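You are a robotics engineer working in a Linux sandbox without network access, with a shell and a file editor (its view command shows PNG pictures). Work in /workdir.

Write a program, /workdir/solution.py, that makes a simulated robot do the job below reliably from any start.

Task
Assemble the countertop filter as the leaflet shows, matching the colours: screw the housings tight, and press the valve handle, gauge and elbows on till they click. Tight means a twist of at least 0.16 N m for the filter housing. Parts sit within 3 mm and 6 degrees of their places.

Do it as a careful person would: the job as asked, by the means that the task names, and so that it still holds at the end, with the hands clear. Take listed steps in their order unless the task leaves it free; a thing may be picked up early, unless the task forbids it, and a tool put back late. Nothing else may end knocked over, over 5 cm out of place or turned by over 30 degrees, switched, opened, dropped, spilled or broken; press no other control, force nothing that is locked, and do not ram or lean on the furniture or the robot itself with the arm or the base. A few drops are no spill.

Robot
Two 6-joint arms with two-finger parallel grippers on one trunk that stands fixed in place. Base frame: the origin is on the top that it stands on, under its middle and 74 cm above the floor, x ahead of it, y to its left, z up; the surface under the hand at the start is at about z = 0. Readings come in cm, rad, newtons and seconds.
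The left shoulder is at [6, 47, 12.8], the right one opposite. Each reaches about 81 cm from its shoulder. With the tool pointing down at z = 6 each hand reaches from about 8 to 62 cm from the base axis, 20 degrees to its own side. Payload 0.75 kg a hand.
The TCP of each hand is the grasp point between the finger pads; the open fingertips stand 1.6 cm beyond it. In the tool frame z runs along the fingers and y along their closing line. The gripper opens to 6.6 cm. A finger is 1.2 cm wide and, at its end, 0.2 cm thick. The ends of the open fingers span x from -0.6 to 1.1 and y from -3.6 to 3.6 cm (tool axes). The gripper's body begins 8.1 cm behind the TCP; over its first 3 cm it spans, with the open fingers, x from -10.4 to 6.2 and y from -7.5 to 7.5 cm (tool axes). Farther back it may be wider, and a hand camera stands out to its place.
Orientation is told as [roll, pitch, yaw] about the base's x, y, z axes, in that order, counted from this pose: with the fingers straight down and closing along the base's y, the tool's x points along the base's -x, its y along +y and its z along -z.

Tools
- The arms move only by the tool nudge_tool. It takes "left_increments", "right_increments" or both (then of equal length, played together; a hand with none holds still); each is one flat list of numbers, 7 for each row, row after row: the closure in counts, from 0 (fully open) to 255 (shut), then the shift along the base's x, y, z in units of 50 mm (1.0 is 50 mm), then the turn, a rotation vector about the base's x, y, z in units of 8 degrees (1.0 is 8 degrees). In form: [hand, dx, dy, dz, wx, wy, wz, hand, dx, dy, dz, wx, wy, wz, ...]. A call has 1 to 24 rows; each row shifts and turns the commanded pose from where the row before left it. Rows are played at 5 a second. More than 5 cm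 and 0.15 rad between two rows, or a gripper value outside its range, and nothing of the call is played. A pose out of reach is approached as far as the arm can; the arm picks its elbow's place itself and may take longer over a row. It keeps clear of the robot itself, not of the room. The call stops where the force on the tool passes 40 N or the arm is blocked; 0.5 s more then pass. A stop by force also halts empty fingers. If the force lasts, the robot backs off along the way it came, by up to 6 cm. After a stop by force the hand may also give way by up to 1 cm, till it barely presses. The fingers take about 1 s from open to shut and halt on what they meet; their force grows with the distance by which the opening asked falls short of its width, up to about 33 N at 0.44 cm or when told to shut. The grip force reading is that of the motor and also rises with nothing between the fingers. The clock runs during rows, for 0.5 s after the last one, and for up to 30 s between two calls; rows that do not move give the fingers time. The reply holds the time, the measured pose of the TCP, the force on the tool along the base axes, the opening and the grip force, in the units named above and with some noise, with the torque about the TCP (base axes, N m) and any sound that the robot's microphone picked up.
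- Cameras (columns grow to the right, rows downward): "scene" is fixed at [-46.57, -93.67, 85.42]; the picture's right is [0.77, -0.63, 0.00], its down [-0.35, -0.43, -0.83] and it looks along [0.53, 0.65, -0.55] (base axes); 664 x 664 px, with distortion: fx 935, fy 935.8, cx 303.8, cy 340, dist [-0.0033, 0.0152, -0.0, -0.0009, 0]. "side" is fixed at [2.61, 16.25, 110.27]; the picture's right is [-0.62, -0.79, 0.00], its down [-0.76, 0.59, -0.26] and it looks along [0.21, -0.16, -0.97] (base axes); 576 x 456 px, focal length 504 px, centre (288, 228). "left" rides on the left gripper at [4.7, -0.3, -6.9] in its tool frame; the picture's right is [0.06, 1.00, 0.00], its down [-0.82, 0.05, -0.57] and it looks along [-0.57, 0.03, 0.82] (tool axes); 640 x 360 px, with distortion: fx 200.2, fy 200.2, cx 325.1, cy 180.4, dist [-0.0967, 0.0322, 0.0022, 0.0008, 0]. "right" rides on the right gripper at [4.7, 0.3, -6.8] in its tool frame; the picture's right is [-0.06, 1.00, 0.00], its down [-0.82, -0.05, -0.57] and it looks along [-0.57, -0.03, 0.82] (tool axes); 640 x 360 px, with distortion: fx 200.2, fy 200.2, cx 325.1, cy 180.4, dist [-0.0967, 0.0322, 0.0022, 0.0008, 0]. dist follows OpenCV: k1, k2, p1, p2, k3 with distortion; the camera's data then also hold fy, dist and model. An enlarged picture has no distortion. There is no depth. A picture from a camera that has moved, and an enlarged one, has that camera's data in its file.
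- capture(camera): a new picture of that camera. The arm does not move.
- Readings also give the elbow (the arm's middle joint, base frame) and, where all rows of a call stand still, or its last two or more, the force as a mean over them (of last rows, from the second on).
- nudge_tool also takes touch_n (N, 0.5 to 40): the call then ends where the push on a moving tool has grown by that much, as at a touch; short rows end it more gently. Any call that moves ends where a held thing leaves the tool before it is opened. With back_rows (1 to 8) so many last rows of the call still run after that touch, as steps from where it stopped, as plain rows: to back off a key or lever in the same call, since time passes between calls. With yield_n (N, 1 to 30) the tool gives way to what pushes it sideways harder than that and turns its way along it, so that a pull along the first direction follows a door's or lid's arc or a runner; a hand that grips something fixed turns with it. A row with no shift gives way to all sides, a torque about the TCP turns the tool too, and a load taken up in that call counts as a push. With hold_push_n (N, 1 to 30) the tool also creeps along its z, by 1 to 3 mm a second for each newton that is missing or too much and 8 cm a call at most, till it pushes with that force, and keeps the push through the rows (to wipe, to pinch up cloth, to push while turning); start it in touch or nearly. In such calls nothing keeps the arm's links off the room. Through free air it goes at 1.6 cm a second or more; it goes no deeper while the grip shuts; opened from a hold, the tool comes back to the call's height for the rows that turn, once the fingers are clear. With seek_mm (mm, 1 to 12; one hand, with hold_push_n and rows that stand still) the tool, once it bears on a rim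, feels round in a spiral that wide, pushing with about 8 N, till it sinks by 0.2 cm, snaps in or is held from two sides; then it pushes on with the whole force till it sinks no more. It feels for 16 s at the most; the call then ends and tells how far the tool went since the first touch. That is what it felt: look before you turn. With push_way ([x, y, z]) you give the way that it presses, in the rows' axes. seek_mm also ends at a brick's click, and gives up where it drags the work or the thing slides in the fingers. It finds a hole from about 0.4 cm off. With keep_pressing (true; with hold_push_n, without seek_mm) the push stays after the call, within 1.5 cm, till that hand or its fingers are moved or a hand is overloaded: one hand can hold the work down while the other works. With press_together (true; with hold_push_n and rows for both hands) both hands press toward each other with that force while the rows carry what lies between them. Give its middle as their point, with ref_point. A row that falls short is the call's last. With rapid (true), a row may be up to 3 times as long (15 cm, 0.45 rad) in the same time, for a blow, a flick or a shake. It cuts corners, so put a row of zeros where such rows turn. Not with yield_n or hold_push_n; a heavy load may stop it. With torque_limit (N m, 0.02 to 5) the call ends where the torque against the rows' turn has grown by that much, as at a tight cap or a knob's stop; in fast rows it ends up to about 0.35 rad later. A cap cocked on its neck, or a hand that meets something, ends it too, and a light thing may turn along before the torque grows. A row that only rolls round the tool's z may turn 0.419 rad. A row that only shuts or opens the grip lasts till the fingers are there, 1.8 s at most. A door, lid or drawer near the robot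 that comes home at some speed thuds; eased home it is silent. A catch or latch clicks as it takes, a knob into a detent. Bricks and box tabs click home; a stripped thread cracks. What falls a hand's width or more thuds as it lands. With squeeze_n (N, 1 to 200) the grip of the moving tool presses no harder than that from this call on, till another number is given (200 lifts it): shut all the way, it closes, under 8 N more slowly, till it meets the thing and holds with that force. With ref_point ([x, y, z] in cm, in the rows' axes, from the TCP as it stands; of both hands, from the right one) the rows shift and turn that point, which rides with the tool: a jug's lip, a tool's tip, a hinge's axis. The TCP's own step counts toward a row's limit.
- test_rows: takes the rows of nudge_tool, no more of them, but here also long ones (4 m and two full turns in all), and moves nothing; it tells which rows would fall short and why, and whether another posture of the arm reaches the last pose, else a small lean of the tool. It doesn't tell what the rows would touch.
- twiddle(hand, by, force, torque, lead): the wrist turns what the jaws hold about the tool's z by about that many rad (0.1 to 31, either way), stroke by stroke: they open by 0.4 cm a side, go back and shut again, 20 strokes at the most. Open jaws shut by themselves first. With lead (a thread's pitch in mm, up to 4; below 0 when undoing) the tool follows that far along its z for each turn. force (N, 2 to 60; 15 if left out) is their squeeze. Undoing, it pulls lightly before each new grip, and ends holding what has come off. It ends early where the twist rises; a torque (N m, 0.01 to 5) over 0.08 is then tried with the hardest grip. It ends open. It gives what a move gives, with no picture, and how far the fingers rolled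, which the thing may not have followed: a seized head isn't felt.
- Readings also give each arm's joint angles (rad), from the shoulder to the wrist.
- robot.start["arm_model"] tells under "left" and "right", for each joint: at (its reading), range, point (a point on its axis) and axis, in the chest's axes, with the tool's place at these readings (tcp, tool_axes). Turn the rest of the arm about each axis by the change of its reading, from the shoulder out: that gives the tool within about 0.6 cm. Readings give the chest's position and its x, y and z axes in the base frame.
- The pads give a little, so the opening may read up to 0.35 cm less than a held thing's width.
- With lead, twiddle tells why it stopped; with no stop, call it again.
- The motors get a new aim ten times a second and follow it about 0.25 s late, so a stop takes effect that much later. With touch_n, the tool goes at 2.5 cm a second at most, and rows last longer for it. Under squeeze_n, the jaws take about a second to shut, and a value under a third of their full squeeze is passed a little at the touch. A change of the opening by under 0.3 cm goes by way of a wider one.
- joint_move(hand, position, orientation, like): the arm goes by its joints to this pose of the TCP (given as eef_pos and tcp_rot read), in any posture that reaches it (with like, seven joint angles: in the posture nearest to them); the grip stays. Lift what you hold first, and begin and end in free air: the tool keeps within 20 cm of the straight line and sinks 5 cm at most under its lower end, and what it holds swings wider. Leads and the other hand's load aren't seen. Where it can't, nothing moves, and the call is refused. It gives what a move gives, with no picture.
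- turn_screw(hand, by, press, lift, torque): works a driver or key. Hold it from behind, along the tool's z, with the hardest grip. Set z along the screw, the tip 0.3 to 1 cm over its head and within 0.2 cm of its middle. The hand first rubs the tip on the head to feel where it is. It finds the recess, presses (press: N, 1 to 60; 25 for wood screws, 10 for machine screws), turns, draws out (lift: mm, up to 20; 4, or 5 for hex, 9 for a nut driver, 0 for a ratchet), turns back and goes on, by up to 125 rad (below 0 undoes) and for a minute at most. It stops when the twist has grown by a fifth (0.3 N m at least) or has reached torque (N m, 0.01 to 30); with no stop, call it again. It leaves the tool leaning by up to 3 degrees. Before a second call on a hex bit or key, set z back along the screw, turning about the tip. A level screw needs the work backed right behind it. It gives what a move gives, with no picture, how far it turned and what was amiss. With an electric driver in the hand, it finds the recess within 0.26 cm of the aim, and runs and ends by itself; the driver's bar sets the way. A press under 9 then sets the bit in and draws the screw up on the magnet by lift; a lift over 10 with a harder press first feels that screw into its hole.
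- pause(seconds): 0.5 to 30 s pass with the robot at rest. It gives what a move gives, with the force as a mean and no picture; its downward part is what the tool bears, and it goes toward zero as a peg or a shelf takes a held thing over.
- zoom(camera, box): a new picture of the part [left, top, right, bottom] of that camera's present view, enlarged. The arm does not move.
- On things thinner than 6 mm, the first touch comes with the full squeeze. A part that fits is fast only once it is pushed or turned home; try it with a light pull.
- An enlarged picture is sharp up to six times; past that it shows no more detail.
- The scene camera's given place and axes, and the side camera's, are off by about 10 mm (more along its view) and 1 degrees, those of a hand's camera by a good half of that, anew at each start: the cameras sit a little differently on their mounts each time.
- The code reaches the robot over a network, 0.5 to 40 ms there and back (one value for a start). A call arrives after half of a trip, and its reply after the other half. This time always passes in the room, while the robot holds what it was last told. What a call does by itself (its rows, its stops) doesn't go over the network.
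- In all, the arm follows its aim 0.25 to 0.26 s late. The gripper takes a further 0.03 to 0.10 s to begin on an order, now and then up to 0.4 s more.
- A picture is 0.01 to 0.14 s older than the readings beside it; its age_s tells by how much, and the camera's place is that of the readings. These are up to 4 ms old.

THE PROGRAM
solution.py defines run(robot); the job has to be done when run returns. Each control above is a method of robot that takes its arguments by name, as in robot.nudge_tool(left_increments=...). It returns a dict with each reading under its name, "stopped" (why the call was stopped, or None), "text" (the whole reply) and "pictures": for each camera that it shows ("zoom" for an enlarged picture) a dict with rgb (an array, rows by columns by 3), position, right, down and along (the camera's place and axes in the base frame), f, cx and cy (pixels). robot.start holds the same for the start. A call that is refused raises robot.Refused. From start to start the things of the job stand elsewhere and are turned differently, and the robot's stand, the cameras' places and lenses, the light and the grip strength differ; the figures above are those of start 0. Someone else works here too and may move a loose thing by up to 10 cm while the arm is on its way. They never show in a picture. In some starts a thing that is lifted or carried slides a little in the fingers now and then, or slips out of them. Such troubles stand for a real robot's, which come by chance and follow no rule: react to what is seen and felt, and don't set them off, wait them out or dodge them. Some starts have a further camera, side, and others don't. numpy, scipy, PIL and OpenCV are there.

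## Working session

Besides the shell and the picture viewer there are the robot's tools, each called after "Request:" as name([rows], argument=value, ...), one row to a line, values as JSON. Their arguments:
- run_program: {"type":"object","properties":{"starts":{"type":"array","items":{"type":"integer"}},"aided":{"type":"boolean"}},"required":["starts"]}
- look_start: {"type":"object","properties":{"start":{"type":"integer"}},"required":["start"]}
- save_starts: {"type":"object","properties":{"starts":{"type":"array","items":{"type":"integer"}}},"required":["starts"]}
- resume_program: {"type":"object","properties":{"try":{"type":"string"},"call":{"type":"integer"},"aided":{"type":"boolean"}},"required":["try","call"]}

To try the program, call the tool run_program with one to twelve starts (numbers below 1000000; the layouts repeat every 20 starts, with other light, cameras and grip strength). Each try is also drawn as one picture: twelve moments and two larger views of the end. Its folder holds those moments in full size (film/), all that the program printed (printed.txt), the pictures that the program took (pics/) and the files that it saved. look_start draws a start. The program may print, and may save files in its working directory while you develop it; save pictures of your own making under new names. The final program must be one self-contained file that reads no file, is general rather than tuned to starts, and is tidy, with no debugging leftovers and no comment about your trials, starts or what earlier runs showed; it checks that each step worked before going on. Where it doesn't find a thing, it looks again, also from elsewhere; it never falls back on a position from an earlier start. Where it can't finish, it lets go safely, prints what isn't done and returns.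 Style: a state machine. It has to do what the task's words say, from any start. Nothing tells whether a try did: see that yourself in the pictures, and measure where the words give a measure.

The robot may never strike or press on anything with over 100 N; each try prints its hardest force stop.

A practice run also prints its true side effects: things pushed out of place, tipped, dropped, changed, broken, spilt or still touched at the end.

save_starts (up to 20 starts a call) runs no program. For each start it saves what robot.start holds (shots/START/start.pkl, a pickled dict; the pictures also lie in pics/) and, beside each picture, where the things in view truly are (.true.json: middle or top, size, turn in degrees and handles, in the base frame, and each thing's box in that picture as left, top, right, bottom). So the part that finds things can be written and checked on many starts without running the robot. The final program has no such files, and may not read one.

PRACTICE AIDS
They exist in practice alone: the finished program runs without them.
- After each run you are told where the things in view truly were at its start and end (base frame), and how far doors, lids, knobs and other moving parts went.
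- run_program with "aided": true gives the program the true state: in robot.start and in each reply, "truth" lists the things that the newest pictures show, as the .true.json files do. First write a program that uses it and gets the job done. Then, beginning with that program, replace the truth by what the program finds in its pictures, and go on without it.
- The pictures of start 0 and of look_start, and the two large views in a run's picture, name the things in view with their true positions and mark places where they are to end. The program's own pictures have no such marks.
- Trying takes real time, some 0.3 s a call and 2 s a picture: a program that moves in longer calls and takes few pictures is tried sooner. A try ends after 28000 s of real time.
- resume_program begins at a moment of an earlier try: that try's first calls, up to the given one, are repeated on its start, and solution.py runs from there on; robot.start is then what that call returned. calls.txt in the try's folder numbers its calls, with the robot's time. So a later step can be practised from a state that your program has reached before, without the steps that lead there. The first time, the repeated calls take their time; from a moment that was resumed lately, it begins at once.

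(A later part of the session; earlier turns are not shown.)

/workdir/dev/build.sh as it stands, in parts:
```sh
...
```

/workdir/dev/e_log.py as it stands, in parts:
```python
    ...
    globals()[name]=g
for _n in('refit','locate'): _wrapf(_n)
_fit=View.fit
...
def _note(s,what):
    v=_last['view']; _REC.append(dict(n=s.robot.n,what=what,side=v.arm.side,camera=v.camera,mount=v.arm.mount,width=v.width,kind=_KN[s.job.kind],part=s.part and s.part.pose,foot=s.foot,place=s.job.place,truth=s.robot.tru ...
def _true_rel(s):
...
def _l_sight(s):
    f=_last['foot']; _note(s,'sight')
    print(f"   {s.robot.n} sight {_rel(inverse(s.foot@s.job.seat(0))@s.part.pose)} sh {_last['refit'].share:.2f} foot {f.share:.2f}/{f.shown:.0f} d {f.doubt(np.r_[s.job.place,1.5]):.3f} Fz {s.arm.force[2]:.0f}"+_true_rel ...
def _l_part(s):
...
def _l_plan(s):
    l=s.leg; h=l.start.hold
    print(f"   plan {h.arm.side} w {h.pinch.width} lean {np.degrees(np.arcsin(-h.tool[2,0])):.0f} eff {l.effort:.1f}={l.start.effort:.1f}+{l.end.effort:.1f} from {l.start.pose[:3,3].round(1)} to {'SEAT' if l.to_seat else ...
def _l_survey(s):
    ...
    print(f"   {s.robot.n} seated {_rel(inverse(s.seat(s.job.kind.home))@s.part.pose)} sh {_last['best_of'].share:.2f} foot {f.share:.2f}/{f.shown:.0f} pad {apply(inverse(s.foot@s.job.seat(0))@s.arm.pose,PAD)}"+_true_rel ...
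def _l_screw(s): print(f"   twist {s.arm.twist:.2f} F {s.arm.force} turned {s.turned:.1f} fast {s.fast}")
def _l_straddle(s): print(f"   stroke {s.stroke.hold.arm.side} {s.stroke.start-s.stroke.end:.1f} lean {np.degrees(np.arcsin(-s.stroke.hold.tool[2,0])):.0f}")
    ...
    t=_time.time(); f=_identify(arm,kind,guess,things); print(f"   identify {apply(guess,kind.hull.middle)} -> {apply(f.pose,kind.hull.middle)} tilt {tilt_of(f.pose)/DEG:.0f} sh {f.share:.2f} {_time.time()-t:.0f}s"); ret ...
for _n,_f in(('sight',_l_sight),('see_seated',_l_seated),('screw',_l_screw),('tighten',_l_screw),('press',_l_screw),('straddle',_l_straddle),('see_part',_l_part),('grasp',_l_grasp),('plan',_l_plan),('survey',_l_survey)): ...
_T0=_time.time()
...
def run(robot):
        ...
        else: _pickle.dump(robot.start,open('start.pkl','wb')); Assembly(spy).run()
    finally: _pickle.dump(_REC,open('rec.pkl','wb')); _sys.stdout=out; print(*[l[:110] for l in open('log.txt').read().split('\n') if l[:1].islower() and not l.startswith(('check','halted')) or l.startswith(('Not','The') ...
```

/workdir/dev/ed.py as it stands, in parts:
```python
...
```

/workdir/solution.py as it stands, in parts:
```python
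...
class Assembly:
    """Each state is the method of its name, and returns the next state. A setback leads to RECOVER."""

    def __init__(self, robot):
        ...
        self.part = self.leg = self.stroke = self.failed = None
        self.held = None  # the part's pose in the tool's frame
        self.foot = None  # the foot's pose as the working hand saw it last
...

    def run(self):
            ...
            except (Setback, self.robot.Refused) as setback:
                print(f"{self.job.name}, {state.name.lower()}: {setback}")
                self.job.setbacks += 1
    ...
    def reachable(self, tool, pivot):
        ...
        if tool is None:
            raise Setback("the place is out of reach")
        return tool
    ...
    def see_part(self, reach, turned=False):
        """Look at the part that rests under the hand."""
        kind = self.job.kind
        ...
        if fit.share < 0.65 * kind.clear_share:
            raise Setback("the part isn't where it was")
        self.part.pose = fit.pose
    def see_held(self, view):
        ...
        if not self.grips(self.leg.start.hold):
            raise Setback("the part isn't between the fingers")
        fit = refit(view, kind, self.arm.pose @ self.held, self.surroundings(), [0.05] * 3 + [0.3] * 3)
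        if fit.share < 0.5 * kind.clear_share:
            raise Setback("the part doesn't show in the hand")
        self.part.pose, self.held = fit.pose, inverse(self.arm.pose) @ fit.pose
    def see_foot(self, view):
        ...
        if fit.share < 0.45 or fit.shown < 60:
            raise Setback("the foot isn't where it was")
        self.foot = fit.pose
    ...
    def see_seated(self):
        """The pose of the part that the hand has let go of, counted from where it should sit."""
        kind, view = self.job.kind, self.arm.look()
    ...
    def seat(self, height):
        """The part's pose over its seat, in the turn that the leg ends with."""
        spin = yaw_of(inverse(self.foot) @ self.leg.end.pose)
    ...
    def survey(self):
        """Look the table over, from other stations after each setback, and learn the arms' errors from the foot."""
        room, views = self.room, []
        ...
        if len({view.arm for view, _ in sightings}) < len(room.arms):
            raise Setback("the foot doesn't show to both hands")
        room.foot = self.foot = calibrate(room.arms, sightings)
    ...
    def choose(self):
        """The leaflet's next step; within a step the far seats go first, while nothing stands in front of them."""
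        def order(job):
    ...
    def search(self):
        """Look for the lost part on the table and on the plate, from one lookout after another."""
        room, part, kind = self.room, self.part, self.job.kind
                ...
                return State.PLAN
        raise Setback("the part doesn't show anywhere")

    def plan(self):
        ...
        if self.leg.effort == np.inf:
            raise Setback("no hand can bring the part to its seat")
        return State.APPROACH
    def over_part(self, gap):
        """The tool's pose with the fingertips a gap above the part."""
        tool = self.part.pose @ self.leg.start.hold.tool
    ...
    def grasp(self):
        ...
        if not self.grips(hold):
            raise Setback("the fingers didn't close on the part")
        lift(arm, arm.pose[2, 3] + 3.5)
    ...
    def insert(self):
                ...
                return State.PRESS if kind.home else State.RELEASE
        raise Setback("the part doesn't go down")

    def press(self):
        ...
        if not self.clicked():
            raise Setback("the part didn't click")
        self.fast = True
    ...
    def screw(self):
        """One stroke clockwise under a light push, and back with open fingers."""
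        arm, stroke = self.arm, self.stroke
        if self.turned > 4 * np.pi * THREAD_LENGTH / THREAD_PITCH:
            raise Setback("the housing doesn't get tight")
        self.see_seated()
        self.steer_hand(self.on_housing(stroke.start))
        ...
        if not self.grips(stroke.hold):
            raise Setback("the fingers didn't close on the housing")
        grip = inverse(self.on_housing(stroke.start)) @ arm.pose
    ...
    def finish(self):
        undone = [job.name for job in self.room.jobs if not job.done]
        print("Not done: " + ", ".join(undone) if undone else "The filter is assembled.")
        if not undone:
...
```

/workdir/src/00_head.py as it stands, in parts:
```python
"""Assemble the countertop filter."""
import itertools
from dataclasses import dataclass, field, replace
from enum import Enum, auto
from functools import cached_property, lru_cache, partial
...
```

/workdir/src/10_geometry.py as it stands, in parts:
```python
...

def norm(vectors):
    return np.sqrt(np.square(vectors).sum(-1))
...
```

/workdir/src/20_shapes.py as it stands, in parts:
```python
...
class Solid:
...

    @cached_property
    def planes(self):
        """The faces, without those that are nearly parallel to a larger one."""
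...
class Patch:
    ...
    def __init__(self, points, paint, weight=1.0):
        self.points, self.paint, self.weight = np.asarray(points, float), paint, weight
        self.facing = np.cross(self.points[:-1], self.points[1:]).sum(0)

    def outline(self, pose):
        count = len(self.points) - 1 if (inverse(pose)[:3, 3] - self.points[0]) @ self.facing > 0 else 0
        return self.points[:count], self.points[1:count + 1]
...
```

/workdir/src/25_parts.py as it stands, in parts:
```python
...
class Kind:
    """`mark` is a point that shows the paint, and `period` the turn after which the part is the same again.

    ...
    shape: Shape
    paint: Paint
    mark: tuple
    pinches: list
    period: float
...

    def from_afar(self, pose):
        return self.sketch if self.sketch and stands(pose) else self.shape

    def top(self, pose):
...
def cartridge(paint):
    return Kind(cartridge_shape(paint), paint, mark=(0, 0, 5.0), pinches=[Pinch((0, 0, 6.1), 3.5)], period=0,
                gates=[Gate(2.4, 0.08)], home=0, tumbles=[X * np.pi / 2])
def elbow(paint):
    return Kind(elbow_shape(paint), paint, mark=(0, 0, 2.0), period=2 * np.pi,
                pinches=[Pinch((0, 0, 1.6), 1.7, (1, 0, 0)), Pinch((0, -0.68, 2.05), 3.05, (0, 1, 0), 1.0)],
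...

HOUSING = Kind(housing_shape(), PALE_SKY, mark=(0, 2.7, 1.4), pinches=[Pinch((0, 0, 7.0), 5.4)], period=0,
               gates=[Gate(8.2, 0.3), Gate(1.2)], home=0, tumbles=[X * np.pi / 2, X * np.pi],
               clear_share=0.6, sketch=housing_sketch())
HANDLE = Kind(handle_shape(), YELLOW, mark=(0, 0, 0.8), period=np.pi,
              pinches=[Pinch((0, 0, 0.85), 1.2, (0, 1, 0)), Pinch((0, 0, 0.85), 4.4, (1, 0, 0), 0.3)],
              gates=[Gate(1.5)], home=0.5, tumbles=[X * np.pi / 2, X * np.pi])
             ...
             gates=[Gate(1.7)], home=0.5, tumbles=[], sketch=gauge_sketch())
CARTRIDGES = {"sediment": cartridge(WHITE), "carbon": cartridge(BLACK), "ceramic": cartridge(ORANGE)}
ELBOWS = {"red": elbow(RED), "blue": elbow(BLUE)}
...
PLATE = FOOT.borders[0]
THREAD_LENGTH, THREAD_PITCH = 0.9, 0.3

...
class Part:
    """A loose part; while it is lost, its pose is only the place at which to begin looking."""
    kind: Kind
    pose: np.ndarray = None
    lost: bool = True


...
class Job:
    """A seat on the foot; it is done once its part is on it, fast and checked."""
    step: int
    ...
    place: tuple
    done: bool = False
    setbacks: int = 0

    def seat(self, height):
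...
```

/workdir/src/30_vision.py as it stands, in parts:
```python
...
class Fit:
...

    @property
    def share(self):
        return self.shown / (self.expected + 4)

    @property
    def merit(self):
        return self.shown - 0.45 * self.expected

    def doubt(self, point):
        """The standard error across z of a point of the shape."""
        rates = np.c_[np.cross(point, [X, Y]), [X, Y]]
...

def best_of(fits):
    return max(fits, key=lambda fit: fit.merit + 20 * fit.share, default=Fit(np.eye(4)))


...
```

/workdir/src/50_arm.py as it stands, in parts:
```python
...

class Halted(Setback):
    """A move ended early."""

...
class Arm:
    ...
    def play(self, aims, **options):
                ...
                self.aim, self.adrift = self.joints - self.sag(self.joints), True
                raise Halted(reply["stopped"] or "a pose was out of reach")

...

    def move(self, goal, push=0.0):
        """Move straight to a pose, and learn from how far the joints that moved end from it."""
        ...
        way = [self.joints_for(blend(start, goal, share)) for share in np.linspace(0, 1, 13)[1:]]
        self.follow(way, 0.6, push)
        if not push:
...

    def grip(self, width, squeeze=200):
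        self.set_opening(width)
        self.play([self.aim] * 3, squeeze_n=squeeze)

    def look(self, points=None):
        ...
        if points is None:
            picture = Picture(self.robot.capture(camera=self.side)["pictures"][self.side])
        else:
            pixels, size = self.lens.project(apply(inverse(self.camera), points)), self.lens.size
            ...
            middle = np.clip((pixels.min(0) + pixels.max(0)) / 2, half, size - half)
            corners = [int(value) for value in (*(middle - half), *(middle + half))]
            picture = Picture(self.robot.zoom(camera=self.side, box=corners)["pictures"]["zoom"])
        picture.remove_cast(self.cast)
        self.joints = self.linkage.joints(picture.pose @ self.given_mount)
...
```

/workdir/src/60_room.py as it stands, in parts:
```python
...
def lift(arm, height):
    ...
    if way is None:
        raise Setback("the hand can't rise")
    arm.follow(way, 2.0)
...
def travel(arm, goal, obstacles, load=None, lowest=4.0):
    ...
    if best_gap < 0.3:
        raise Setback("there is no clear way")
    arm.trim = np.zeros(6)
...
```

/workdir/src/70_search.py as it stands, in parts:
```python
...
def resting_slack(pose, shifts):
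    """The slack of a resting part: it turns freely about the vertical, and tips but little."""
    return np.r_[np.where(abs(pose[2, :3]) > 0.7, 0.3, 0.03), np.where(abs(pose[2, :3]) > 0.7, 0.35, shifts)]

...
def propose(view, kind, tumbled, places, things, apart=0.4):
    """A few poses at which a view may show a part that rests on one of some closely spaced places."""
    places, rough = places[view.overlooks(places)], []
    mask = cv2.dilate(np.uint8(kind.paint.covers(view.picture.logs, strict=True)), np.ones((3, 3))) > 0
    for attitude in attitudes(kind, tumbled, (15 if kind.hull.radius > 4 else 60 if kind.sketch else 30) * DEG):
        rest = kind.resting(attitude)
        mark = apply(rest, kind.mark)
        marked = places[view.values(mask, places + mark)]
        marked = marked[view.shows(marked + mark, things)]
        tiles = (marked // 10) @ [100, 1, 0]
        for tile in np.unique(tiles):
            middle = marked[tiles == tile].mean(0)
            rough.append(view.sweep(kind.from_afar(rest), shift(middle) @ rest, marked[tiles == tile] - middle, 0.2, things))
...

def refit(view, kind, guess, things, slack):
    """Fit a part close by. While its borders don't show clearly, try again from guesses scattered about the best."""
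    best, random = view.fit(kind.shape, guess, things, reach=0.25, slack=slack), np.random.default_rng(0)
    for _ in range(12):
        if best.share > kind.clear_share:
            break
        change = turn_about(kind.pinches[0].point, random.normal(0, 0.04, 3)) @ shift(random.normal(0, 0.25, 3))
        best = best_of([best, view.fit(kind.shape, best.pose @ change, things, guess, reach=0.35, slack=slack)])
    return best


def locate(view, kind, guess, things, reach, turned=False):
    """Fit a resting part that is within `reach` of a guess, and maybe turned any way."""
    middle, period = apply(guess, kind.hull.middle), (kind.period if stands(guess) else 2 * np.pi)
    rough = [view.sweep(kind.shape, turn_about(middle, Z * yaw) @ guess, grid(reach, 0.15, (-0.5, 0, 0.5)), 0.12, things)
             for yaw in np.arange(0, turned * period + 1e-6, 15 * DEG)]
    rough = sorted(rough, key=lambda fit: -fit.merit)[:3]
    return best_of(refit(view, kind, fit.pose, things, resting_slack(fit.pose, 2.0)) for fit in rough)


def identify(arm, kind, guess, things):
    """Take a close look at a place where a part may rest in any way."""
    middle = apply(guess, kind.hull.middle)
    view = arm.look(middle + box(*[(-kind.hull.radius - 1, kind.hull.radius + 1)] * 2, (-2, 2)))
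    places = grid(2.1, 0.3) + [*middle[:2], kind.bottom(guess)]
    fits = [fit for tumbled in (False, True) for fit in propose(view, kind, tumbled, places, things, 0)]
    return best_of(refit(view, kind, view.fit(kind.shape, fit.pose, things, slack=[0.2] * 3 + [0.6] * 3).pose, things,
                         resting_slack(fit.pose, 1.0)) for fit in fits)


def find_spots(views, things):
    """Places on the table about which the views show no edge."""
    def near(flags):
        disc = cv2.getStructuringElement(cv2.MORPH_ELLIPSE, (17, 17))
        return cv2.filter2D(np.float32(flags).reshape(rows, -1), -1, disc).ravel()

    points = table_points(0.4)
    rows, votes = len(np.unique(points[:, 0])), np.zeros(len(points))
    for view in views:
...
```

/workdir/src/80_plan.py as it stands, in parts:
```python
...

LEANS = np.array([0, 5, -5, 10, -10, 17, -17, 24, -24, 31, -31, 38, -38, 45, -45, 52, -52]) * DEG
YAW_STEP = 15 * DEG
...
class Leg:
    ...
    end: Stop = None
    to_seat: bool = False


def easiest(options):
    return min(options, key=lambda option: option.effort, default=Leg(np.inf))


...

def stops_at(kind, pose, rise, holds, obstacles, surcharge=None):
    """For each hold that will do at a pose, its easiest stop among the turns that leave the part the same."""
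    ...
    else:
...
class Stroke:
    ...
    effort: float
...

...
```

View /workdir/v/a.png

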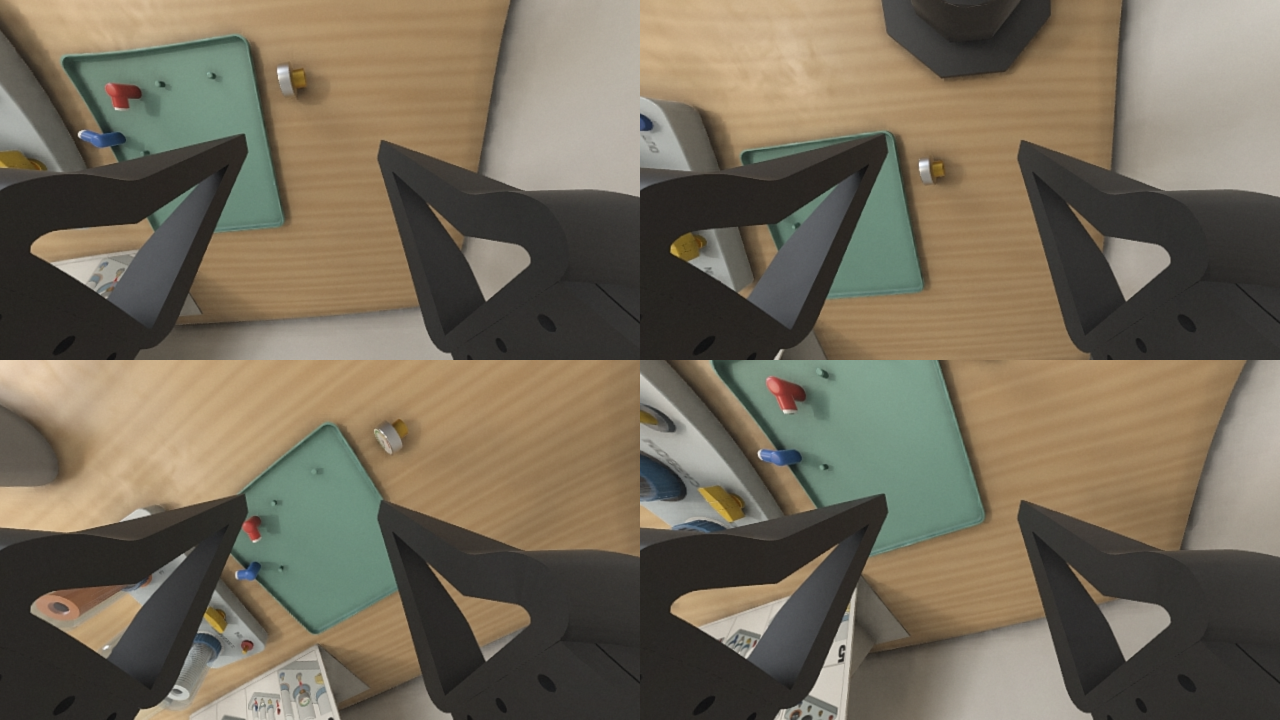

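```bash
cd /workdir/dev && cp -r ../src /tmp/src_023 && python3 - <<'E'
from ed import *
sub('00','import itertools\n','import itertools\nfrom contextlib import suppress\n')
sub('10','''def norm(vectors):''','''def angle_of(pose):
    return norm(rotation_vector(pose))


def norm(vectors):''')
# parts
sub('25','''"""`mark` is a point that shows the paint, and `period` the turn after which the part is the same again.''','''"""`marks` gives a point for each telling paint, and `period` the turn after which the part is the same again.''')
sub('25','''    paint: Paint
    mark: tuple
''','''    marks: dict
''')
sub('25','''Kind(cartridge_shape(paint), paint, mark=(0, 0, 5.0), ''','''Kind(cartridge_shape(paint), marks={paint: (0, 0, 5.0)}, ''')
sub('25','''Kind(elbow_shape(paint), paint, mark=(0, 0, 2.0), ''','''Kind(elbow_shape(paint), marks={paint: (0, 0, 2.0)}, ''')
sub('25','''PALE_SKY, mark=(0, 2.7, 1.4), ''','''marks={PALE_SKY: (0, 2.7, 1.4)}, ''')
sub('25','''YELLOW, mark=(0, 0, 0.8), ''','''marks={YELLOW: (0, 0, 0.8)}, ''')
sub('25','''4.4, (1, 0, 0), 0.3)]''','''4.4, (1, 0, 0), 1.5)]''')
span('25','GAUGE = ','CARTRIDGES = ','''GAUGE = Kind(gauge_shape(), marks={WHITE: (0, 0, 2.7), YELLOW: (0, 0, 0.5)}, period=2 * np.pi,
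             pinches=[Pinch((0, 0, 1.9), 4.0)], gates=[Gate(1.7)], home=0.5,
             tumbles=[X * np.pi / 2, X * 55 * DEG, X * np.pi], sketch=gauge_sketch())
''')
sub('25','''THREAD_LENGTH, THREAD_PITCH = 0.9, 0.3''','''THREAD_LENGTH, THREAD_TURN = 0.9, 6 * np.pi''')
sub('25','''    """A loose part; while it is lost, its pose is only the place at which to begin looking."""
    kind: Kind
    pose: np.ndarray = None
    lost: bool = True
''','''    """A loose part. While it is lost, its pose is only the place at which to begin looking.

    `snags` are the closing lines along which the fingers didn't get round it.
    """
    kind: Kind
    pose: np.ndarray = field(default_factory=lambda: shift(X * 30))
    lost: bool = True
    snags: list = field(default_factory=list)
''')
sub('25','''    """A seat on the foot; it is done once its part is on it, fast and checked."""''','''    """A seat on the foot. Its part is first seated, then fast (clicked or screwed tight), and done once checked."""''')
sub('25','''    done: bool = False
    setbacks: int = 0
''','''    seated: bool = False
    fast: bool = False
    done: bool = False
    turned: float = 0.0
    twist: float = 0.0
    attempts: int = 0
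    setbacks: int = 0
''')
# vision
span('30','''
    def doubt(self''','''

def best_of''','')
# arm
sub('50','''class Halted(Setback):
    """A move ended early."""''','''class Blocked(Setback):
    """There is no clear way to a pose, and nothing has moved."""''')
sub('50','raise Halted(','raise Setback(')
sub('50','''            picture = Picture(self.robot.capture(camera=self.side)["pictures"][self.side])
''','''            reply = self.robot.capture(camera=self.side)
''')
sub('50','''            corners = [int(value) for value in (*(middle - half), *(middle + half))]
            picture = Picture(self.robot.zoom(camera=self.side, box=corners)["pictures"]["zoom"])
''','''            reply = self.robot.zoom(camera=self.side, box=[int(value) for value in (*(middle - half), *(middle + half))])
        self.heard += str(reply.get("heard", ""))
        picture = Picture(reply["pictures"][self.side if points is None else "zoom"])
''')
sub('50','''    def move(self, goal, push=0.0):''','''    def move(self, goal, push=0.0, **options):''')
sub('50','''self.follow(way, 0.6, push)''','''self.follow(way, 0.6, push, **options)''')
sub('50','''    def grip(self, width, squeeze=200):
        self.set_opening(width)
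        self.play([self.aim] * 3, squeeze_n=squeeze)''','''    def grip(self, width):
        self.set_opening(width)
        self.play([self.aim] * 3)''')
sub('60','raise Setback("there is no clear way")','raise Blocked("there is no clear way")')
# search
span('70','''    places, rough = places[view.overlooks''','''        tiles = ''','''    places, rough = places[view.overlooks(places)], []
    masks = {paint: cv2.dilate(np.uint8(paint.covers(view.picture.logs, strict=True)), np.ones((3, 3))) > 0 for paint in kind.marks}
    for attitude in attitudes(kind, tumbled, (15 if kind.hull.radius > 4 else 60 if kind.sketch and not tumbled else 30) * DEG):
        rest, shown = kind.resting(attitude), np.zeros(len(places), bool)
        for paint, mark in list(kind.marks.items())[:None if tumbled else 1]:
            points = places + apply(rest, mark)
            painted = view.values(masks[paint], points)
            shown[painted] |= view.shows(points[painted], things)
        marked = places[shown]
''')
span('70','def refit(','def identify(','''def refit(view, kind, guess, things, slack):
    """Fit a part close by. While its borders don't show clearly, try again from guesses scattered about the best."""
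    best, random = view.fit(kind.shape, guess, things, reach=0.25, slack=slack), np.random.default_rng(0)
    if kind is GAUGE:
        rolled = best_of(view.sweep(kind.shape, best.pose @ spin, grid(0, 1), 0.12, things) for spin in attitudes(kind, False, 15 * DEG))
        best = best_of([best, view.fit(kind.shape, rolled.pose, things, reach=0.25, slack=slack)])
        guess = guess @ turn(Z * yaw_of(inverse(guess) @ best.pose))
    for _ in range(12):
        if best.share > kind.clear_share:
            break
        change = turn_about(kind.pinches[0].point, random.normal(0, 0.04, 3)) @ shift(random.normal(0, 0.25, 3))
        best = best_of([best, view.fit(kind.shape, best.pose @ change, things, guess, reach=0.35, slack=slack)])
    return best


def locate(view, kind, guess, things, reach, turned=False):
    """Fit a resting part that is within `reach` of a guess, and maybe turned any way."""
    half = turned * kind.period / 2
    rough = [view.sweep(kind.shape, guess @ turn(Z * yaw), grid(reach, 0.15, (-0.5, 0, 0.5)), 0.12, things)
             for yaw in np.arange(-half, half + 1e-6, 15 * DEG)]
    rough = sorted(rough, key=lambda fit: -fit.merit)[:3]
    return best_of(refit(view, kind, fit.pose, things, resting_slack(fit.pose, 2.0)) for fit in rough)


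def track_held(view, kind, guess, things):
    """Fit a held part, which may have slid or swung between the pads."""
    slack, tool = [0.05] * 3 + [0.3] * 3, view.arm.pose_at(view.joints)
    fit = refit(view, kind, guess, things, slack)
    if fit.share > kind.clear_share:
        return fit
    slides = grid(1.8, 0.15) @ tool[:3, [0, 2, 1]].T
    rough = best_of(view.sweep(kind.shape, turn_about(apply(tool, PAD), tool[:3, 1] * angle * DEG) @ guess, slides, 0.12, things)
                    for angle in range(-48, 49, 6))
    moved = refit(view, kind, rough.pose, things, slack)
    return moved if moved.share > fit.share + 0.1 else fit


''')
sub('70','''    return np.r_[np.where(abs(pose[2, :3]) > 0.7, 0.3, 0.03), np.where(abs(pose[2, :3]) > 0.7, 0.35, shifts)]''','''    vertical = abs(pose[2, :3]) > 0.7
    return np.r_[np.where(vertical, 0.3, 0.03 if stands(pose) else 0.08), np.where(vertical, 0.35, shifts)]''')
# plan
sub('80','''45, -45, 52, -52]) * DEG''','''45, -45, 52, -52, 135, -135]) * DEG''')
sub('80','''def stops_at(''','''def snagging(part, hold, pose):
    """An effort for closing the fingers along a line on which they have snagged."""
    return 8.0 * sum(abs((pose @ hold.tool)[:3, 1] @ line) > 0.9 for line in part.snags)


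def stops_at(''')
sub('80','''{arm: room.obstacles(arm, part, part.pose) for arm in room.arms})''','''{arm: room.obstacles(arm, part, part.pose) for arm in room.arms},
                         partial(snagging, part))''')
E
cat > /workdir/src/90_machine.py <<'E'


# ---------------------------------------------------------------------------
# The state machine
# ---------------------------------------------------------------------------

STATIONS = [(26, 15, 28, -15), (41, 10, 28, 0), (41, 45, 28, 0), (41, 76, 28, 0), (26, 62, 28, -15)]
MOST_SETBACKS, MOST_ATTEMPTS = 10, 24
SCREW_PUSH = 4


class State(Enum):
    SURVEY = auto()
    CHOOSE = auto()
    SEARCH = auto()
    PLAN = auto()
    APPROACH = auto()
    GRASP = auto()
    LIFT = auto()
    SET_DOWN = auto()
    AIM = auto()
    INSERT = auto()
    PRESS = auto()
    RELEASE = auto()
    STRADDLE = auto()
    SCREW = auto()
    REVISIT = auto()
    CHECK = auto()
    RECOVER = auto()
    REROUTE = auto()
    FINISH = auto()
    END = auto()


class Assembly:
    """Each state is the method of its name, and returns the next state. A setback leads to RECOVER."""

    def __init__(self, robot):
        self.troubles = (Setback, robot.Refused)
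        self.room = Room([Arm(robot, side) for side in ("left", "right")], list_jobs())
        self.arm, self.job, self.part = self.room.arms[0], self.room.jobs[0], self.room.parts[0]
        self.leg = self.stroke = self.failed = None
        self.held = None  # the part's pose in the tool's frame
        self.foot = None  # the foot's pose as the working hand saw it last
        self.surveyed = False

    def run(self):
        state = State.SURVEY
        while state is not State.END:
            try:
                state = getattr(self, state.name.lower())()
            except self.troubles as setback:
                print(f"{self.job.name}, {state.name.lower()}: {setback}")
                self.job.setbacks += 1
                self.failed, state = state, State.RECOVER if self.job.setbacks < MOST_SETBACKS + 3 else State.FINISH

    # Moves that the states share

    def use(self, arm):
        if arm is not self.arm:
            self.go(parking(self.arm))
        self.arm = arm

    def reachable(self, tool, pivot=PAD):
        tool = self.arm.eased(tool, pivot, 0.3)
        if tool is None:
            raise Blocked("the place is out of reach")
        return tool

    def go(self, tool, lowest=4.0):
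        self.arm.set_opening(FULL_WIDTH)
        travel(self.arm, self.reachable(tool), self.room.obstacles(self.arm), lowest=lowest)

    def steer_hand(self, tool):
        self.arm.steer(self.reachable(tool), PAD)

    def tool_for(self, pose):
        """The tool's pose that brings the held part to a pose."""
        if angle_of(self.held @ self.leg.hold.tool) > 12 * DEG:
            raise Setback("the part has turned in the fingers")
        return self.reachable(pose @ inverse(self.held), self.held[:3, 3])

    def carry(self, pose):
        load = apply(self.held, self.job.kind.shape.points[::3])
        travel(self.arm, self.tool_for(pose), self.room.obstacles(self.arm, self.part), load)

    def steer_part(self, pose, push=0.0):
        self.arm.steer(self.tool_for(pose), self.held[:3, 3], push)

    def let_go(self):
        self.arm.grip(FULL_WIDTH if self.leg is None else max(self.leg.hold.pinch.opening, self.arm.width))
        self.held = None
        lift(self.arm, self.job.kind.top(self.part.pose) + 4.5)

    def tour(self, arm, stations):
        self.use(arm)
        views = []
        for radius, heading, height, lean in stations:
            with suppress(Blocked):
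                self.go(arm.station(radius, heading * DEG, height, lean * DEG), lowest=18)
                views.append(arm.look())
        return views

    # Poses that the states share

    def over_part(self, gap):
        """The tool's pose with the fingertips a gap above the part."""
        tool = self.part.pose @ self.leg.hold.tool
        return shift(Z * (self.job.kind.top(self.part.pose) + gap + 0.4 - apply(tool, PAD)[2])) @ tool

    def seat(self, height):
        """The part's pose over its seat, in the turn that the leg ends with."""
        spin = yaw_of(inverse(self.foot) @ self.leg.end.pose)
        return self.foot @ self.job.seat(height) @ turn(Z * (spin - wrap(spin, self.job.kind.period or YAW_STEP)))

    def on_housing(self, turned=0.0, rise=0.0):
        """The tool's pose on the housing, so far along its stroke."""
        height = self.offset()[2] + rise - THREAD_LENGTH * turned / THREAD_TURN
        return self.foot @ self.job.seat(height) @ turn(Z * (self.stroke.start - turned - yaw_of(self.foot))) @ self.stroke.hold.tool

    def offset(self):
        """Where the part's underside is, counted from the plate at its seat."""
        return (inverse(self.foot @ self.job.seat(0)) @ self.part.pose)[:3, 3]

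    # Looks and feels that the states share

    def surroundings(self):
        return self.room.screens(self.part) + [(solid, self.foot) for solid in FOOT.solids]

    def see_part(self, reach, turned=False):
        """Look at the part that rests under the hand."""
        kind = self.job.kind
        fit = locate(self.arm.look(), kind, self.part.pose, self.room.screens(self.part) + self.room.frame(), reach, turned)
        if fit.share < 0.65 * kind.clear_share:
            raise Setback("the part isn't where it was")
        self.part.pose = fit.pose

    def see_held(self, view):
        kind = self.job.kind
        if not self.grips():
            raise Setback("the part isn't between the fingers")
        fit = track_held(view, kind, self.arm.pose @ self.held, self.surroundings())
        if fit.share < 0.5 * kind.clear_share:
            raise Setback("the part doesn't show in the hand")
        self.part.pose, self.held = fit.pose, inverse(self.arm.pose) @ fit.pose

    def see_foot(self, view):
        things = self.room.screens(self.part) + [(solid, self.part.pose) for solid in self.job.kind.screens]
        fit = track_foot(view, self.foot, things, (0.012, 0.012, 0.03, 0.6, 0.6, 0.4))
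        if fit.share < 0.45 or fit.shown < 60:
            raise Setback("the foot isn't where it was")
        self.foot = fit.pose
        self.room.put_foot(fit.pose)

    def sight(self):
        """Look at the held part and the foot, and return the part's offset."""
        view = self.arm.look()
        self.see_held(view)
        self.see_foot(view)
        return self.offset()

    def see_seated(self):
        """The pose of the part that the hand has let go of, counted from where it should sit."""
        job, kind, view = self.job, self.job.kind, self.arm.look()
        self.see_foot(view)
        fit = best_of(view.fit(kind.shape, self.seat(height), self.surroundings(), reach=0.2, slack=(0.02, 0.02, 0.1, 0.1, 0.1, 0.4))
                      for height in np.linspace(kind.home, kind.gates[-1].height, 4))
        if fit.share < 0.6 * kind.clear_share:
            job.seated = job.fast or job.turned > 0
            raise Setback("the part doesn't show on its seat")
        self.part.pose = fit.pose
        return inverse(self.seat(kind.home)) @ fit.pose

    def grips(self):
        return self.arm.closure == 255 and -0.7 < self.arm.width - self.leg.hold.pinch.width < 0.45

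    def clicked(self):
        self.job.fast |= self.job.kind.snaps and ("snap" in self.arm.heard or "click" in self.arm.heard)
        return self.job.fast

    def take_stock(self, views):
        room = self.room
        loose = [part for part in room.parts if part is not self.part or not self.job.seated]
        for part in room.parts:
            part.lost = True
        for kind in PLAINEST_FIRST:
            parts = [part for part in loose if part.kind is kind]
            fits = parts and find_parts(views, kind, False, table_points(0.3) + Z * 0.2, room.screens() + room.frame(), len(parts))
            for part, fit in zip(parts, [fit for fit in fits if fit.share > 0.35]):
                part.pose, part.lost = fit.pose, False
        room.spots = find_spots(views, room.screens() + room.frame())

    # The states

    def survey(self):
        """Look the table over, from other stations after each setback, and learn the arms' errors from the foot."""
        room, views = self.room, []
        for arm in room.arms:
            if arm.adrift:
                views.append(arm.look())
                arm.reset(shift(Z * 3) @ arm.pose)
                travel(arm, parking(arm), room.obstacles(arm), lowest=18)
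        for arm in room.arms:
            views += self.tour(arm, np.add(STATIONS, np.sin(self.job.setbacks * np.arange(2, 6)) * [3, 8, 2, 4]))
            arm.mount = find_mount(arm, [view for view in views if view.arm is arm])
        guess = find_foot(views)
        room.put_foot(guess)
        sightings = [(view, track_foot(view, guess, room.screens())) for view in views]
        sightings = [(view, fit) for view, fit in sightings if fit.share > 0.55 and fit.shown > 80]
        if len({view.arm for view, _ in sightings}) < len(room.arms):
            raise Setback("the foot doesn't show to both hands")
        room.foot = self.foot = calibrate(room.arms, sightings)
        for arm in room.arms:
            cast = find_cast([(view, fit) for view, fit in sightings if view.arm is arm])
            arm.cast = arm.cast + cast
            for view in (view for view in views if view.arm is arm):
                view.picture.remove_cast(cast)
        room.leaflet = find_leaflet(views)
        self.take_stock(views)
        self.surveyed = True
        return State.CHOOSE

    def choose(self):
        """The leaflet's next step; within a step the far seats go first, while nothing stands in front of them."""
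        def order(job):
            place = (self.room.foot @ job.seat(0))[:3, 3]
            return job.step, not job.attempts, -min(norm(place - arm.linkage.shoulder) for arm in self.room.arms)

        jobs = [job for job in self.room.jobs if not job.done]
        if not jobs or any(job.setbacks >= MOST_SETBACKS or job.attempts >= MOST_ATTEMPTS for job in jobs):
            return State.FINISH
        if not self.surveyed:
            return State.SURVEY
        self.job = min(jobs, key=order)
        self.job.attempts += 1
        if self.job.seated:
            return State.REVISIT
        self.part = max((part for part in self.room.parts if part.kind is self.job.kind), key=lambda part: part.lost)
        return State.SEARCH if self.part.lost else State.PLAN

    def search(self):
        """Look for the lost part on the table and on the plate, from one lookout after another."""
        room, part, kind = self.room, self.part, self.job.kind
        places = table_points(0.3) + Z * 0.2
        places[PLATE.gap(apply(inverse(room.foot), places + Z)) < 0, 2] = PLATE_TOP
        for arm, pose in lookouts(room, part.pose[:3, 3]):
            self.use(arm)
            try:
                self.go(pose, lowest=15)
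            except Blocked:
                continue
            view, things = arm.look(), room.screens() + room.frame()
            rough = [fit for tumbled in (False, True) for fit in find_parts([view], kind, tumbled, places, things, 2)]
            fit = best_of(identify(arm, kind, fit.pose, things) for fit in distinct(kind, rough, 3, 0.4) if fit.share > 0.25)
            if fit.share > 0.8 * kind.clear_share:
                part.pose, part.lost = fit.pose, False
                return State.PLAN
        raise Setback("the part doesn't show anywhere")

    def plan(self):
        parts = [part for part in self.room.parts if part.kind is self.job.kind and not part.lost]
        leg, self.part = min(((plan_leg(self.room, self.job, part), part) for part in parts), key=lambda pair: pair[0].effort)
        if leg.effort == np.inf:
            raise Setback("no hand can bring the part to its seat")
        self.leg = replace(leg, end=leg.start) if self.job.seated else leg
        return State.APPROACH

    def approach(self):
        self.use(self.leg.hold.arm)
        self.part.pose = planned = self.leg.start.pose
        self.go(self.over_part(3.5))
        self.see_part(2.4, turned=stands(planned))
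        if angle_of(self.part.pose @ inverse(planned)) > 9 * DEG or norm((self.part.pose - planned)[:2, 3]) > 1.5:
            return State.CHOOSE
        return State.GRASP

    def grasp(self):
        arm, hold = self.arm, self.leg.hold
        arm.set_opening(hold.pinch.opening)
        for goal, play in ((lambda: self.over_part(0.7), 0.35), (lambda: self.part.pose @ hold.tool, 0.15)):
            for _ in range(4):
                self.steer_hand(goal())
                self.see_part(0.6)
                miss = norm((apply(goal(), PAD) - apply(arm.pose, PAD)) * [1, 1, 0.6])
                if miss < play:
                    break
        if miss > 0.3:
            self.part.snags.append(arm.pose[:3, 1])
            raise Setback("the fingers don't get round the part")
        self.held, arm.heard = inverse(arm.pose) @ self.part.pose, ""
        self.held = shift(-Y * apply(self.held, hold.pinch.point)[1]) @ self.held
        arm.grip(0)
        if not self.grips():
            self.part.snags.append(arm.pose[:3, 1])
            raise Setback("the fingers didn't close on the part")
        return State.INSERT if self.job.seated and self.job.kind.snaps else State.LIFT

    def lift(self):
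        self.job.seated = False
        lift(self.arm, self.arm.pose[2, 3] + 3.5)
        self.see_held(self.arm.look())
        self.part.snags.clear()
        return State.AIM if self.leg.to_seat else State.SET_DOWN

    def set_down(self):
        """Stand the part on a free spot. After a setback, it is looked for afresh."""
        kind, goal = self.job.kind, self.leg.end.pose
        self.carry(shift(Z * 3) @ goal)
        if self.failed is not State.SET_DOWN:
            self.see_held(self.arm.look())
        for height in (1.0, -0.25):
            self.steer_part(shift(Z * height) @ goal)
        self.part.pose = kind.resting(goal, apply(self.arm.pose @ self.held, kind.hull.middle) * [1, 1, 0])
        self.part.lost = self.job.setbacks > 0
        self.let_go()
        return State.CHOOSE

    def aim(self):
        """Bring the part over its seat, and down to each gate in turn till it is lined up."""
        kind = self.job.kind
        self.foot = self.room.foot
        self.carry(self.seat(kind.gates[0].height + 3))
        self.sight()
        for gate in kind.gates:
            for gap in (1.3, 0.5, 0.4, 0.35, 0.3, 0.3, 0.3):
                self.steer_part(self.seat(gate.height + gap))
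                offset = self.sight()
                skew = bool(kind.period) * abs(yaw_of(inverse(self.seat(0)) @ self.part.pose))
                if norm(offset[:2]) + 0.1 * (offset[2] - gate.height - 0.5) < gate.play and skew < 2 * DEG:
                    break
            if norm(offset[:2]) > gate.play + 0.25 or skew > 4 * DEG:
                raise Setback("the part doesn't line up with its seat")
        return State.INSERT

    def insert(self):
        kind = self.job.kind
        rest = kind.home + THREAD_LENGTH * (kind is HOUSING)
        for push in (1, 3, 5):
            self.steer_part(self.seat(rest - 0.1), push)
            offset = self.sight()
            if offset[2] < rest + 0.4 and norm(offset[:2]) < 0.35 or self.clicked():
                self.job.seated = True
                return State.PRESS if kind.snaps else State.RELEASE
        raise Setback("the part doesn't go down")

    def press(self):
        """Press harder and harder till the part clicks; without a click, try it with a light pull."""
        arm, home = self.arm, self.job.kind.home
        for push in (8, 15, 22, 29):
            if not self.clicked():
                arm.move(shift(-0.2 * Z) @ arm.pose, push)
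        arm.follow([arm.joints], 0.7)
        if not self.clicked():
            self.steer_part(self.seat(home + 1))
            if self.sight()[2] > home + 0.35:
                raise Setback("the part didn't click")
        self.job.fast = True
        return State.RELEASE

    def release(self):
        self.let_go()
        return State.CHECK

    def straddle(self):
        self.stroke = plan_stroke(self.room, self.part, self.arm)
        self.use(self.stroke.hold.arm)
        self.go(self.on_housing(rise=5.5))
        for rise in (3.2, 0.5):
            self.see_seated()
            self.steer_hand(self.on_housing(rise=rise))
        return State.SCREW

    def screw(self):
        """One stroke clockwise under a light push, and back with open fingers.

        Near the thread's end it goes in steps that shrink as the twist grows. The twist that counts as tight
        is well above the one asked for, since the reading holds the wrist's own friction too.
        """
        arm, job = self.arm, self.job
        if job.turned > THREAD_TURN * (1.3 + 0.3 * job.setbacks):
            raise Setback("the housing doesn't get tight")
        self.see_seated()
        self.steer_hand(self.on_housing())
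        arm.grip(0)
        if not self.grips():
            raise Setback("the fingers didn't close on the housing")
        grip, way, turned = inverse(self.on_housing()) @ arm.pose, [arm.joints], 0.0
        while turned < self.stroke.length - 0.01:
            step = max(THREAD_TURN - 1.3 - job.turned, np.interp(job.twist, (0.12, 0.34), (0.35, 0.03)))
            step = min(step, self.stroke.length - turned)
            piece = [arm.joints_for(self.on_housing(turned + each) @ grip) for each in np.linspace(0, step, 2 + int(10 * step))[1:]]
            way, turned, job.turned = way + piece, turned + step, job.turned + step
            arm.follow(piece, 2.0, SCREW_PUSH)
            job.twist = arm.twist
            job.fast = job.twist > np.interp(job.turned - THREAD_TURN, (0, 0.3), (0.42, 0.32))
            if job.fast:
                return State.RELEASE
        arm.grip(FULL_WIDTH)
        arm.follow(way[::-1], 2.0)
        return State.SCREW

    def revisit(self):
        """Bring the hand back over the seated part, to another height each time."""
        self.use(self.leg.hold.arm)
        self.foot = self.room.foot
        self.part.pose, self.part.lost = self.seat(self.job.kind.home), False
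        self.go(self.over_part(3.5 + self.job.attempts % 3))
        return State.CHECK

    def check(self):
        job, kind, miss = self.job, self.job.kind, self.see_seated()
        sits = norm(miss[:2, 3]) < 0.3 and miss[2, 3] < 0.4 and max(tilt_of(miss), bool(kind.period) * abs(yaw_of(miss))) < 5 * DEG
        if kind is HOUSING and not job.fast:
            return State.STRADDLE
        if kind is HOUSING and not sits:
            job.fast = False
            raise Setback("the housing is tight but not home")
        if not sits or kind.snaps and not job.fast:
            self.failed = State.CHECK
            return State.PLAN
        job.done = True
        self.room.parts.remove(self.part)
        return State.CHOOSE

    def recover(self):
        """Get the hand into free air, and go on from what is known of the part. Every third time, survey anew."""
        job, part = self.job, self.part
        self.surveyed &= job.setbacks % 3 > 0
        if self.held is not None:
            part.pose = self.arm.pose @ self.held
            if not self.clicked() and self.grips():
                return State.REROUTE
            job.seated = self.leg.to_seat and norm(self.offset()[:2]) < 1
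        self.let_go()
        part.lost = not job.seated
        return State.CHOOSE

    def reroute(self):
        """Plan anew for the part as it now lies in the hand; if that has failed before, it is set down first."""
        arm, job = self.arm, self.job
        job.seated = False
        lift(arm, arm.pose[2, 3] - job.kind.bottom(self.part.pose) + PLATE_TOP + job.kind.gates[0].height + 3)
        with suppress(Setback):
            self.see_held(arm.look())
        hold = Hold(arm, self.leg.hold.pinch, inverse(self.held))
        leg = plan_leg(self.room, job, self.part, hold, regrip=job.setbacks % 3 != 1 or job.setbacks >= MOST_SETBACKS)
        if leg.effort == np.inf or not self.grips():
            raise Setback("the part can't be carried on")
        self.leg = leg
        return State.AIM if leg.to_seat else State.SET_DOWN

    def finish(self):
        """Lower what is still held till it touches, get the hand clear, and tell what isn't done."""
        arm, undone = self.arm, [job.name for job in self.room.jobs if not job.done]
        with suppress(*self.troubles):
            if self.held is not None:
                arm.move(shift(-Z * self.job.kind.bottom(arm.pose @ self.held)) @ arm.pose, touch_n=12)
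        with suppress(*self.troubles):
            if undone:
                self.let_go()
            self.go(parking(arm))
        print("Not done: " + ", ".join(undone) if undone else "The filter is assembled.")
        return State.END


def run(robot):
    Assembly(robot).run()
E
python3 - <<'E'
from ed import *
sub('80','''    to_seat: bool = False
''','''    to_seat: bool = False

    @property
    def hold(self):
        return self.start.hold
''')
sub('80','''    """A hold on a housing, and the yaws between which the hand can turn it."""''','''    """A hold on a housing, the yaw at which the hand takes it, and how far the hand can turn it from there."""''')
sub('80','''    start: float
    end: float''','''    start: float
    length: float''')
sub('80','''            if is_free and len(run) > 2:
                strokes.append(Stroke(19 / (run[-1] - run[0]) + lean / (3 * DEG) + (hold.arm is not near), hold, run[-1], run[0]))''','''            length = run[-1] - run[0]
            if is_free and len(run) > 2:
                strokes.append(Stroke(THREAD_TURN / length + lean / (3 * DEG) + (hold.arm is not near), hold, run[-1], length))''')
sub('25','''    @cached_property
    def hull(self):''','''    @property
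    def snaps(self):
        """Whether it is pressed onto one of the foot's stubs."""
        return self.home > 0

    @cached_property
    def hull(self):''')
E
```

```text
(no output)
```

```bash
cd /workdir/dev && python3 - <<'E'
from ed import *
span('90','    def see_held(','    def see_foot(','''    def see_held(self, view):
        """Learn how the part lies in the hand, and tell whether it showed."""
        kind = self.job.kind
        if not self.grips():
            raise Setback("the part isn't between the fingers")
        fit = track_held(view, kind, self.arm.pose @ self.held, self.surroundings())
        shows = fit.share > 0.5 * kind.clear_share
        if shows:
            self.held = inverse(self.arm.pose) @ fit.pose
        self.part.pose = self.arm.pose @ self.held
        return shows

''')
sub('90','''        self.see_held(view)
        self.see_foot(view)''','''        if not self.see_held(view):
            raise Setback("the part doesn't show in the hand")
        self.see_foot(view)''')
sub('90','''        if self.failed is not State.SET_DOWN:
            self.see_held(self.arm.look())''','''        self.see_held(self.arm.look())''')
sub('90','''        with suppress(Setback):
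            self.see_held(arm.look())
''','''        self.see_held(arm.look())
''')
sub('90','''leg.effort == np.inf or not self.grips():
            raise Setback("the part can't be carried on")''','''leg.effort == np.inf:
            raise Setback("the part can't be set down")''')
span('90','    def check(self)','    def recover(','''    def check(self):
        """A part that isn't home at a second look either is gripped again."""
        job, kind, miss = self.job, self.job.kind, self.see_seated()
        if kind is HOUSING and not job.fast:
            return State.STRADDLE
        skew = max(tilt_of(miss), bool(kind.period) * abs(yaw_of(miss)))
        if norm(miss[:2, 3]) < 0.3 and miss[2, 3] < 0.4 and skew < 5 * DEG and (job.fast or not kind.snaps):
            job.done = True
            self.room.parts.remove(self.part)
            return State.CHOOSE
        job.doubts += 1
        if job.doubts % 2:
            raise Setback("the part isn't home")
        return State.STRADDLE if kind is HOUSING else State.PLAN

''')
sub('90','self.leg = self.stroke = self.failed = None','self.leg = self.stroke = None')
sub('90','self.failed, state = state, State.RECOVER if','state = State.RECOVER if')
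sub('25','''    attempts: int = 0
''','''    attempts: int = 0
    doubts: int = 0
''')
f='/workdir/dev/e_log.py'
sub(f,'s.robot.','s.arm.robot.',0)
sub(f," d {f.doubt(np.r_[s.job.place,1.5]):.3f}","")
sub(f,'''def _l_screw(s): print(f"   twist {s.arm.twist:.2f} F {s.arm.force} turned {s.turned:.1f} fast {s.fast}")''','''_TW=[]
def _l_screw(s): print(f"   twist",*_TW,f"F {s.arm.force} turned {s.job.turned:.2f} fast {s.job.fast}"); _TW.clear()
_twist=Arm.twist.fget
def _tw(a): _TW.append(f'{_twist(a):.2f}'[1:]); return _twist(a)
Arm.twist=property(_tw)''')
sub(f,"('tighten',_l_screw),","")
sub(f,"('grasp',_l_grasp)","('lift',_l_grasp),('reroute',_l_plan)")
sub(f,"for _n in('refit','locate')","for _n in('track_held','locate')")
sub(f,"_last['refit']","_last['track_held']",0)
sub(f,"lean {np.degrees(np.arcsin(-h.tool[2,0])):.0f} eff","lean {np.degrees(np.arctan2(-h.tool[2,0],-h.tool[2,2])):.0f} eff")
sub(f,"and not l.startswith(('check','halted')) or l.startswith(('Not','The'))][-8:]","and not l.startswith(('check','halted')) or l.startswith(('Not','The'))][-3:]")
E
cat > e_drop.py <<'E'
ORDER,DROPS=('valve','gauge','elbow'),2
_lj=list_jobs
def list_jobs():
    J=_lj()
    for j in J:
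        if not any(k in j.name for k in ORDER): j.step+=10
    return J
_ch=Assembly.choose
def _choose(s):
    r=_ch(s)
    return State.FINISH if s.job.step>10 and s.surveyed else r
Assembly.choose=_choose
_lf=Assembly.lift; _dn={}
def _lift(s):
    a=s.arm
    if _dn.get(s.job,0)<DROPS and stands(s.part.pose):
        _dn[s.job]=_dn.get(s.job,0)+1; rng=np.random.default_rng(a.robot.n)
        lift(a,a.pose[2,3]+rng.uniform(3.5,5)); ob=s.room.obstacles(a,s.part)
        for _ in range(50):
            T=turn_about(apply(a.pose,PAD),a.pose[:3,:3]@[rng.uniform(-.5,.5),rng.choice([-1,1])*rng.uniform(.5,.9),0])@a.pose
            if a.reaches(T) and ob.clearance(apply(T,HAND.points))>1: a.move(T); break
        print('   DROP'); a.grip(6.6)
        raise Setback('dropped')
    return _lf(s)
Assembly.lift=_lift
E
./build.sh dev/e_log.py dev/e_drop.py && cat > t30.py <<'E'
from ov import *
run=sys.argv[1]; kind=[v for k,v in NAMES.items() if sys.argv[2] in k][0]
n,room,views,things=prep(run); ims=[]
places = table_points(0.3) + Z * 0.2
for a in sys.argv[3:]:
    f=glob.glob(f'/workdir/runs/{run}/pics/{a}_*.png')[0]; arm=room.arms['right' in f]; p=load(f); p.remove_cast(arm.cast)
    v=View(arm,p,arm.linkage.joints(p.pose@arm.given_mount),6.6); t=time.time()
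    rough=[fit for tumbled in (False,True) for fit in find_parts([v],kind,tumbled,places,things,2)]
    for fit in distinct(kind,rough,3,0.4):
        print(a,apply(fit.pose,kind.hull.middle),round(tilt_of(fit.pose)/DEG),round(fit.share,2),round(fit.shown),f'{time.time()-t:.0f}s'); ims.append(crop(v,kind.shape,fit.pose,things,160))
mont(ims,6,'/workdir/v/a.png')
E
python3 t30.py 023_start7 gauge 431 433 436
```

```text
431 [27.98  40.738  2.24 ] 88 0.6 19 2s
431 [30.037 13.956  2.214] 90 0.28 4 2s
431 [32.4   9.2   1.56] 0 0.15 1 2s
433 [27.459 40.757  2.208] 89 0.48 13 2s
433 [23.916 19.06   2.221] 89 0.4 3 2s
433 [18.2   10.936  1.592] 0 0.26 3 2s
436 [30.595 13.377  1.906] 55 0.37 6 2s
436 [41.846  7.067  1.535] 0 0.33 3 2s
436 [32.766  8.036  1.652] 0 0.16 2 2s
```

View /workdir/v/a.png

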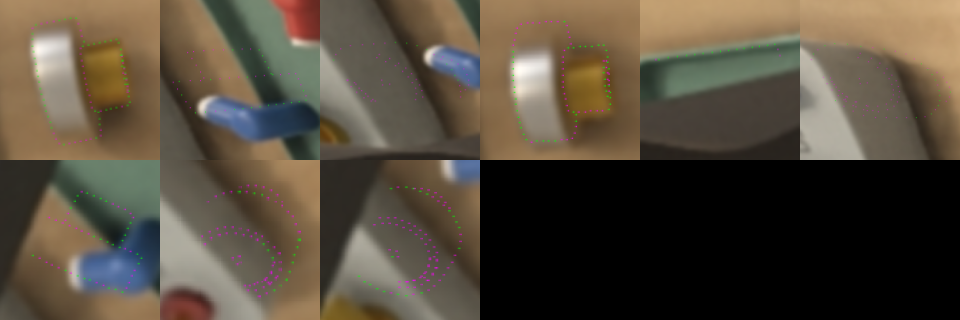

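```bash
cd /workdir/dev && python3 - <<'E'
from ed import *
sub('25','''    def from_afar(self, pose):
        return self.sketch if self.sketch and stands(pose) else self.shape
''','''    @cached_property
    def silhouette(self):
        return Shape(self.shape.solids, [border for border in self.shape.borders if isinstance(border, Solid)])

    def from_afar(self, pose):
        return (self.sketch or self.shape) if stands(pose) else self.silhouette
''')
sub('20','''self.facing = np.cross(self.points[:-1], self.points[1:]).sum(0)''','''self.facing = unit(np.cross(self.points[:-1], self.points[1:]).sum(0))''')
sub('20','''if (inverse(pose)[:3, 3] - self.points[0]) @ self.facing > 0 else 0''','''if unit(inverse(pose)[:3, 3] - self.points.mean(0)) @ self.facing > 0.15 else 0''')
E
python3 t30.py 023_start7 gauge 431 433 436; ./build.sh dev/e_log.py dev/e_drop.py
```

```text
431 [27.976 40.708  2.201] 89 0.54 13 2s
431 [32.864 14.061  2.217] 90 0.5 7 2s
431 [32.4   9.2   1.56] 0 0.15 1 2s
433 [27.463 40.735  2.229] 89 0.5 12 1s
433 [28.11  37.858  1.887] 54 0.41 7 1s
433 [18.2   10.936  1.592] 0 0.26 3 1s
436 [27.845 40.838  2.132] 92 0.5 10 2s
436 [31.665 13.446  1.927] 55 0.4 7 2s
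436 [32.766  8.036  1.652] 0 0.36 4 2s
```

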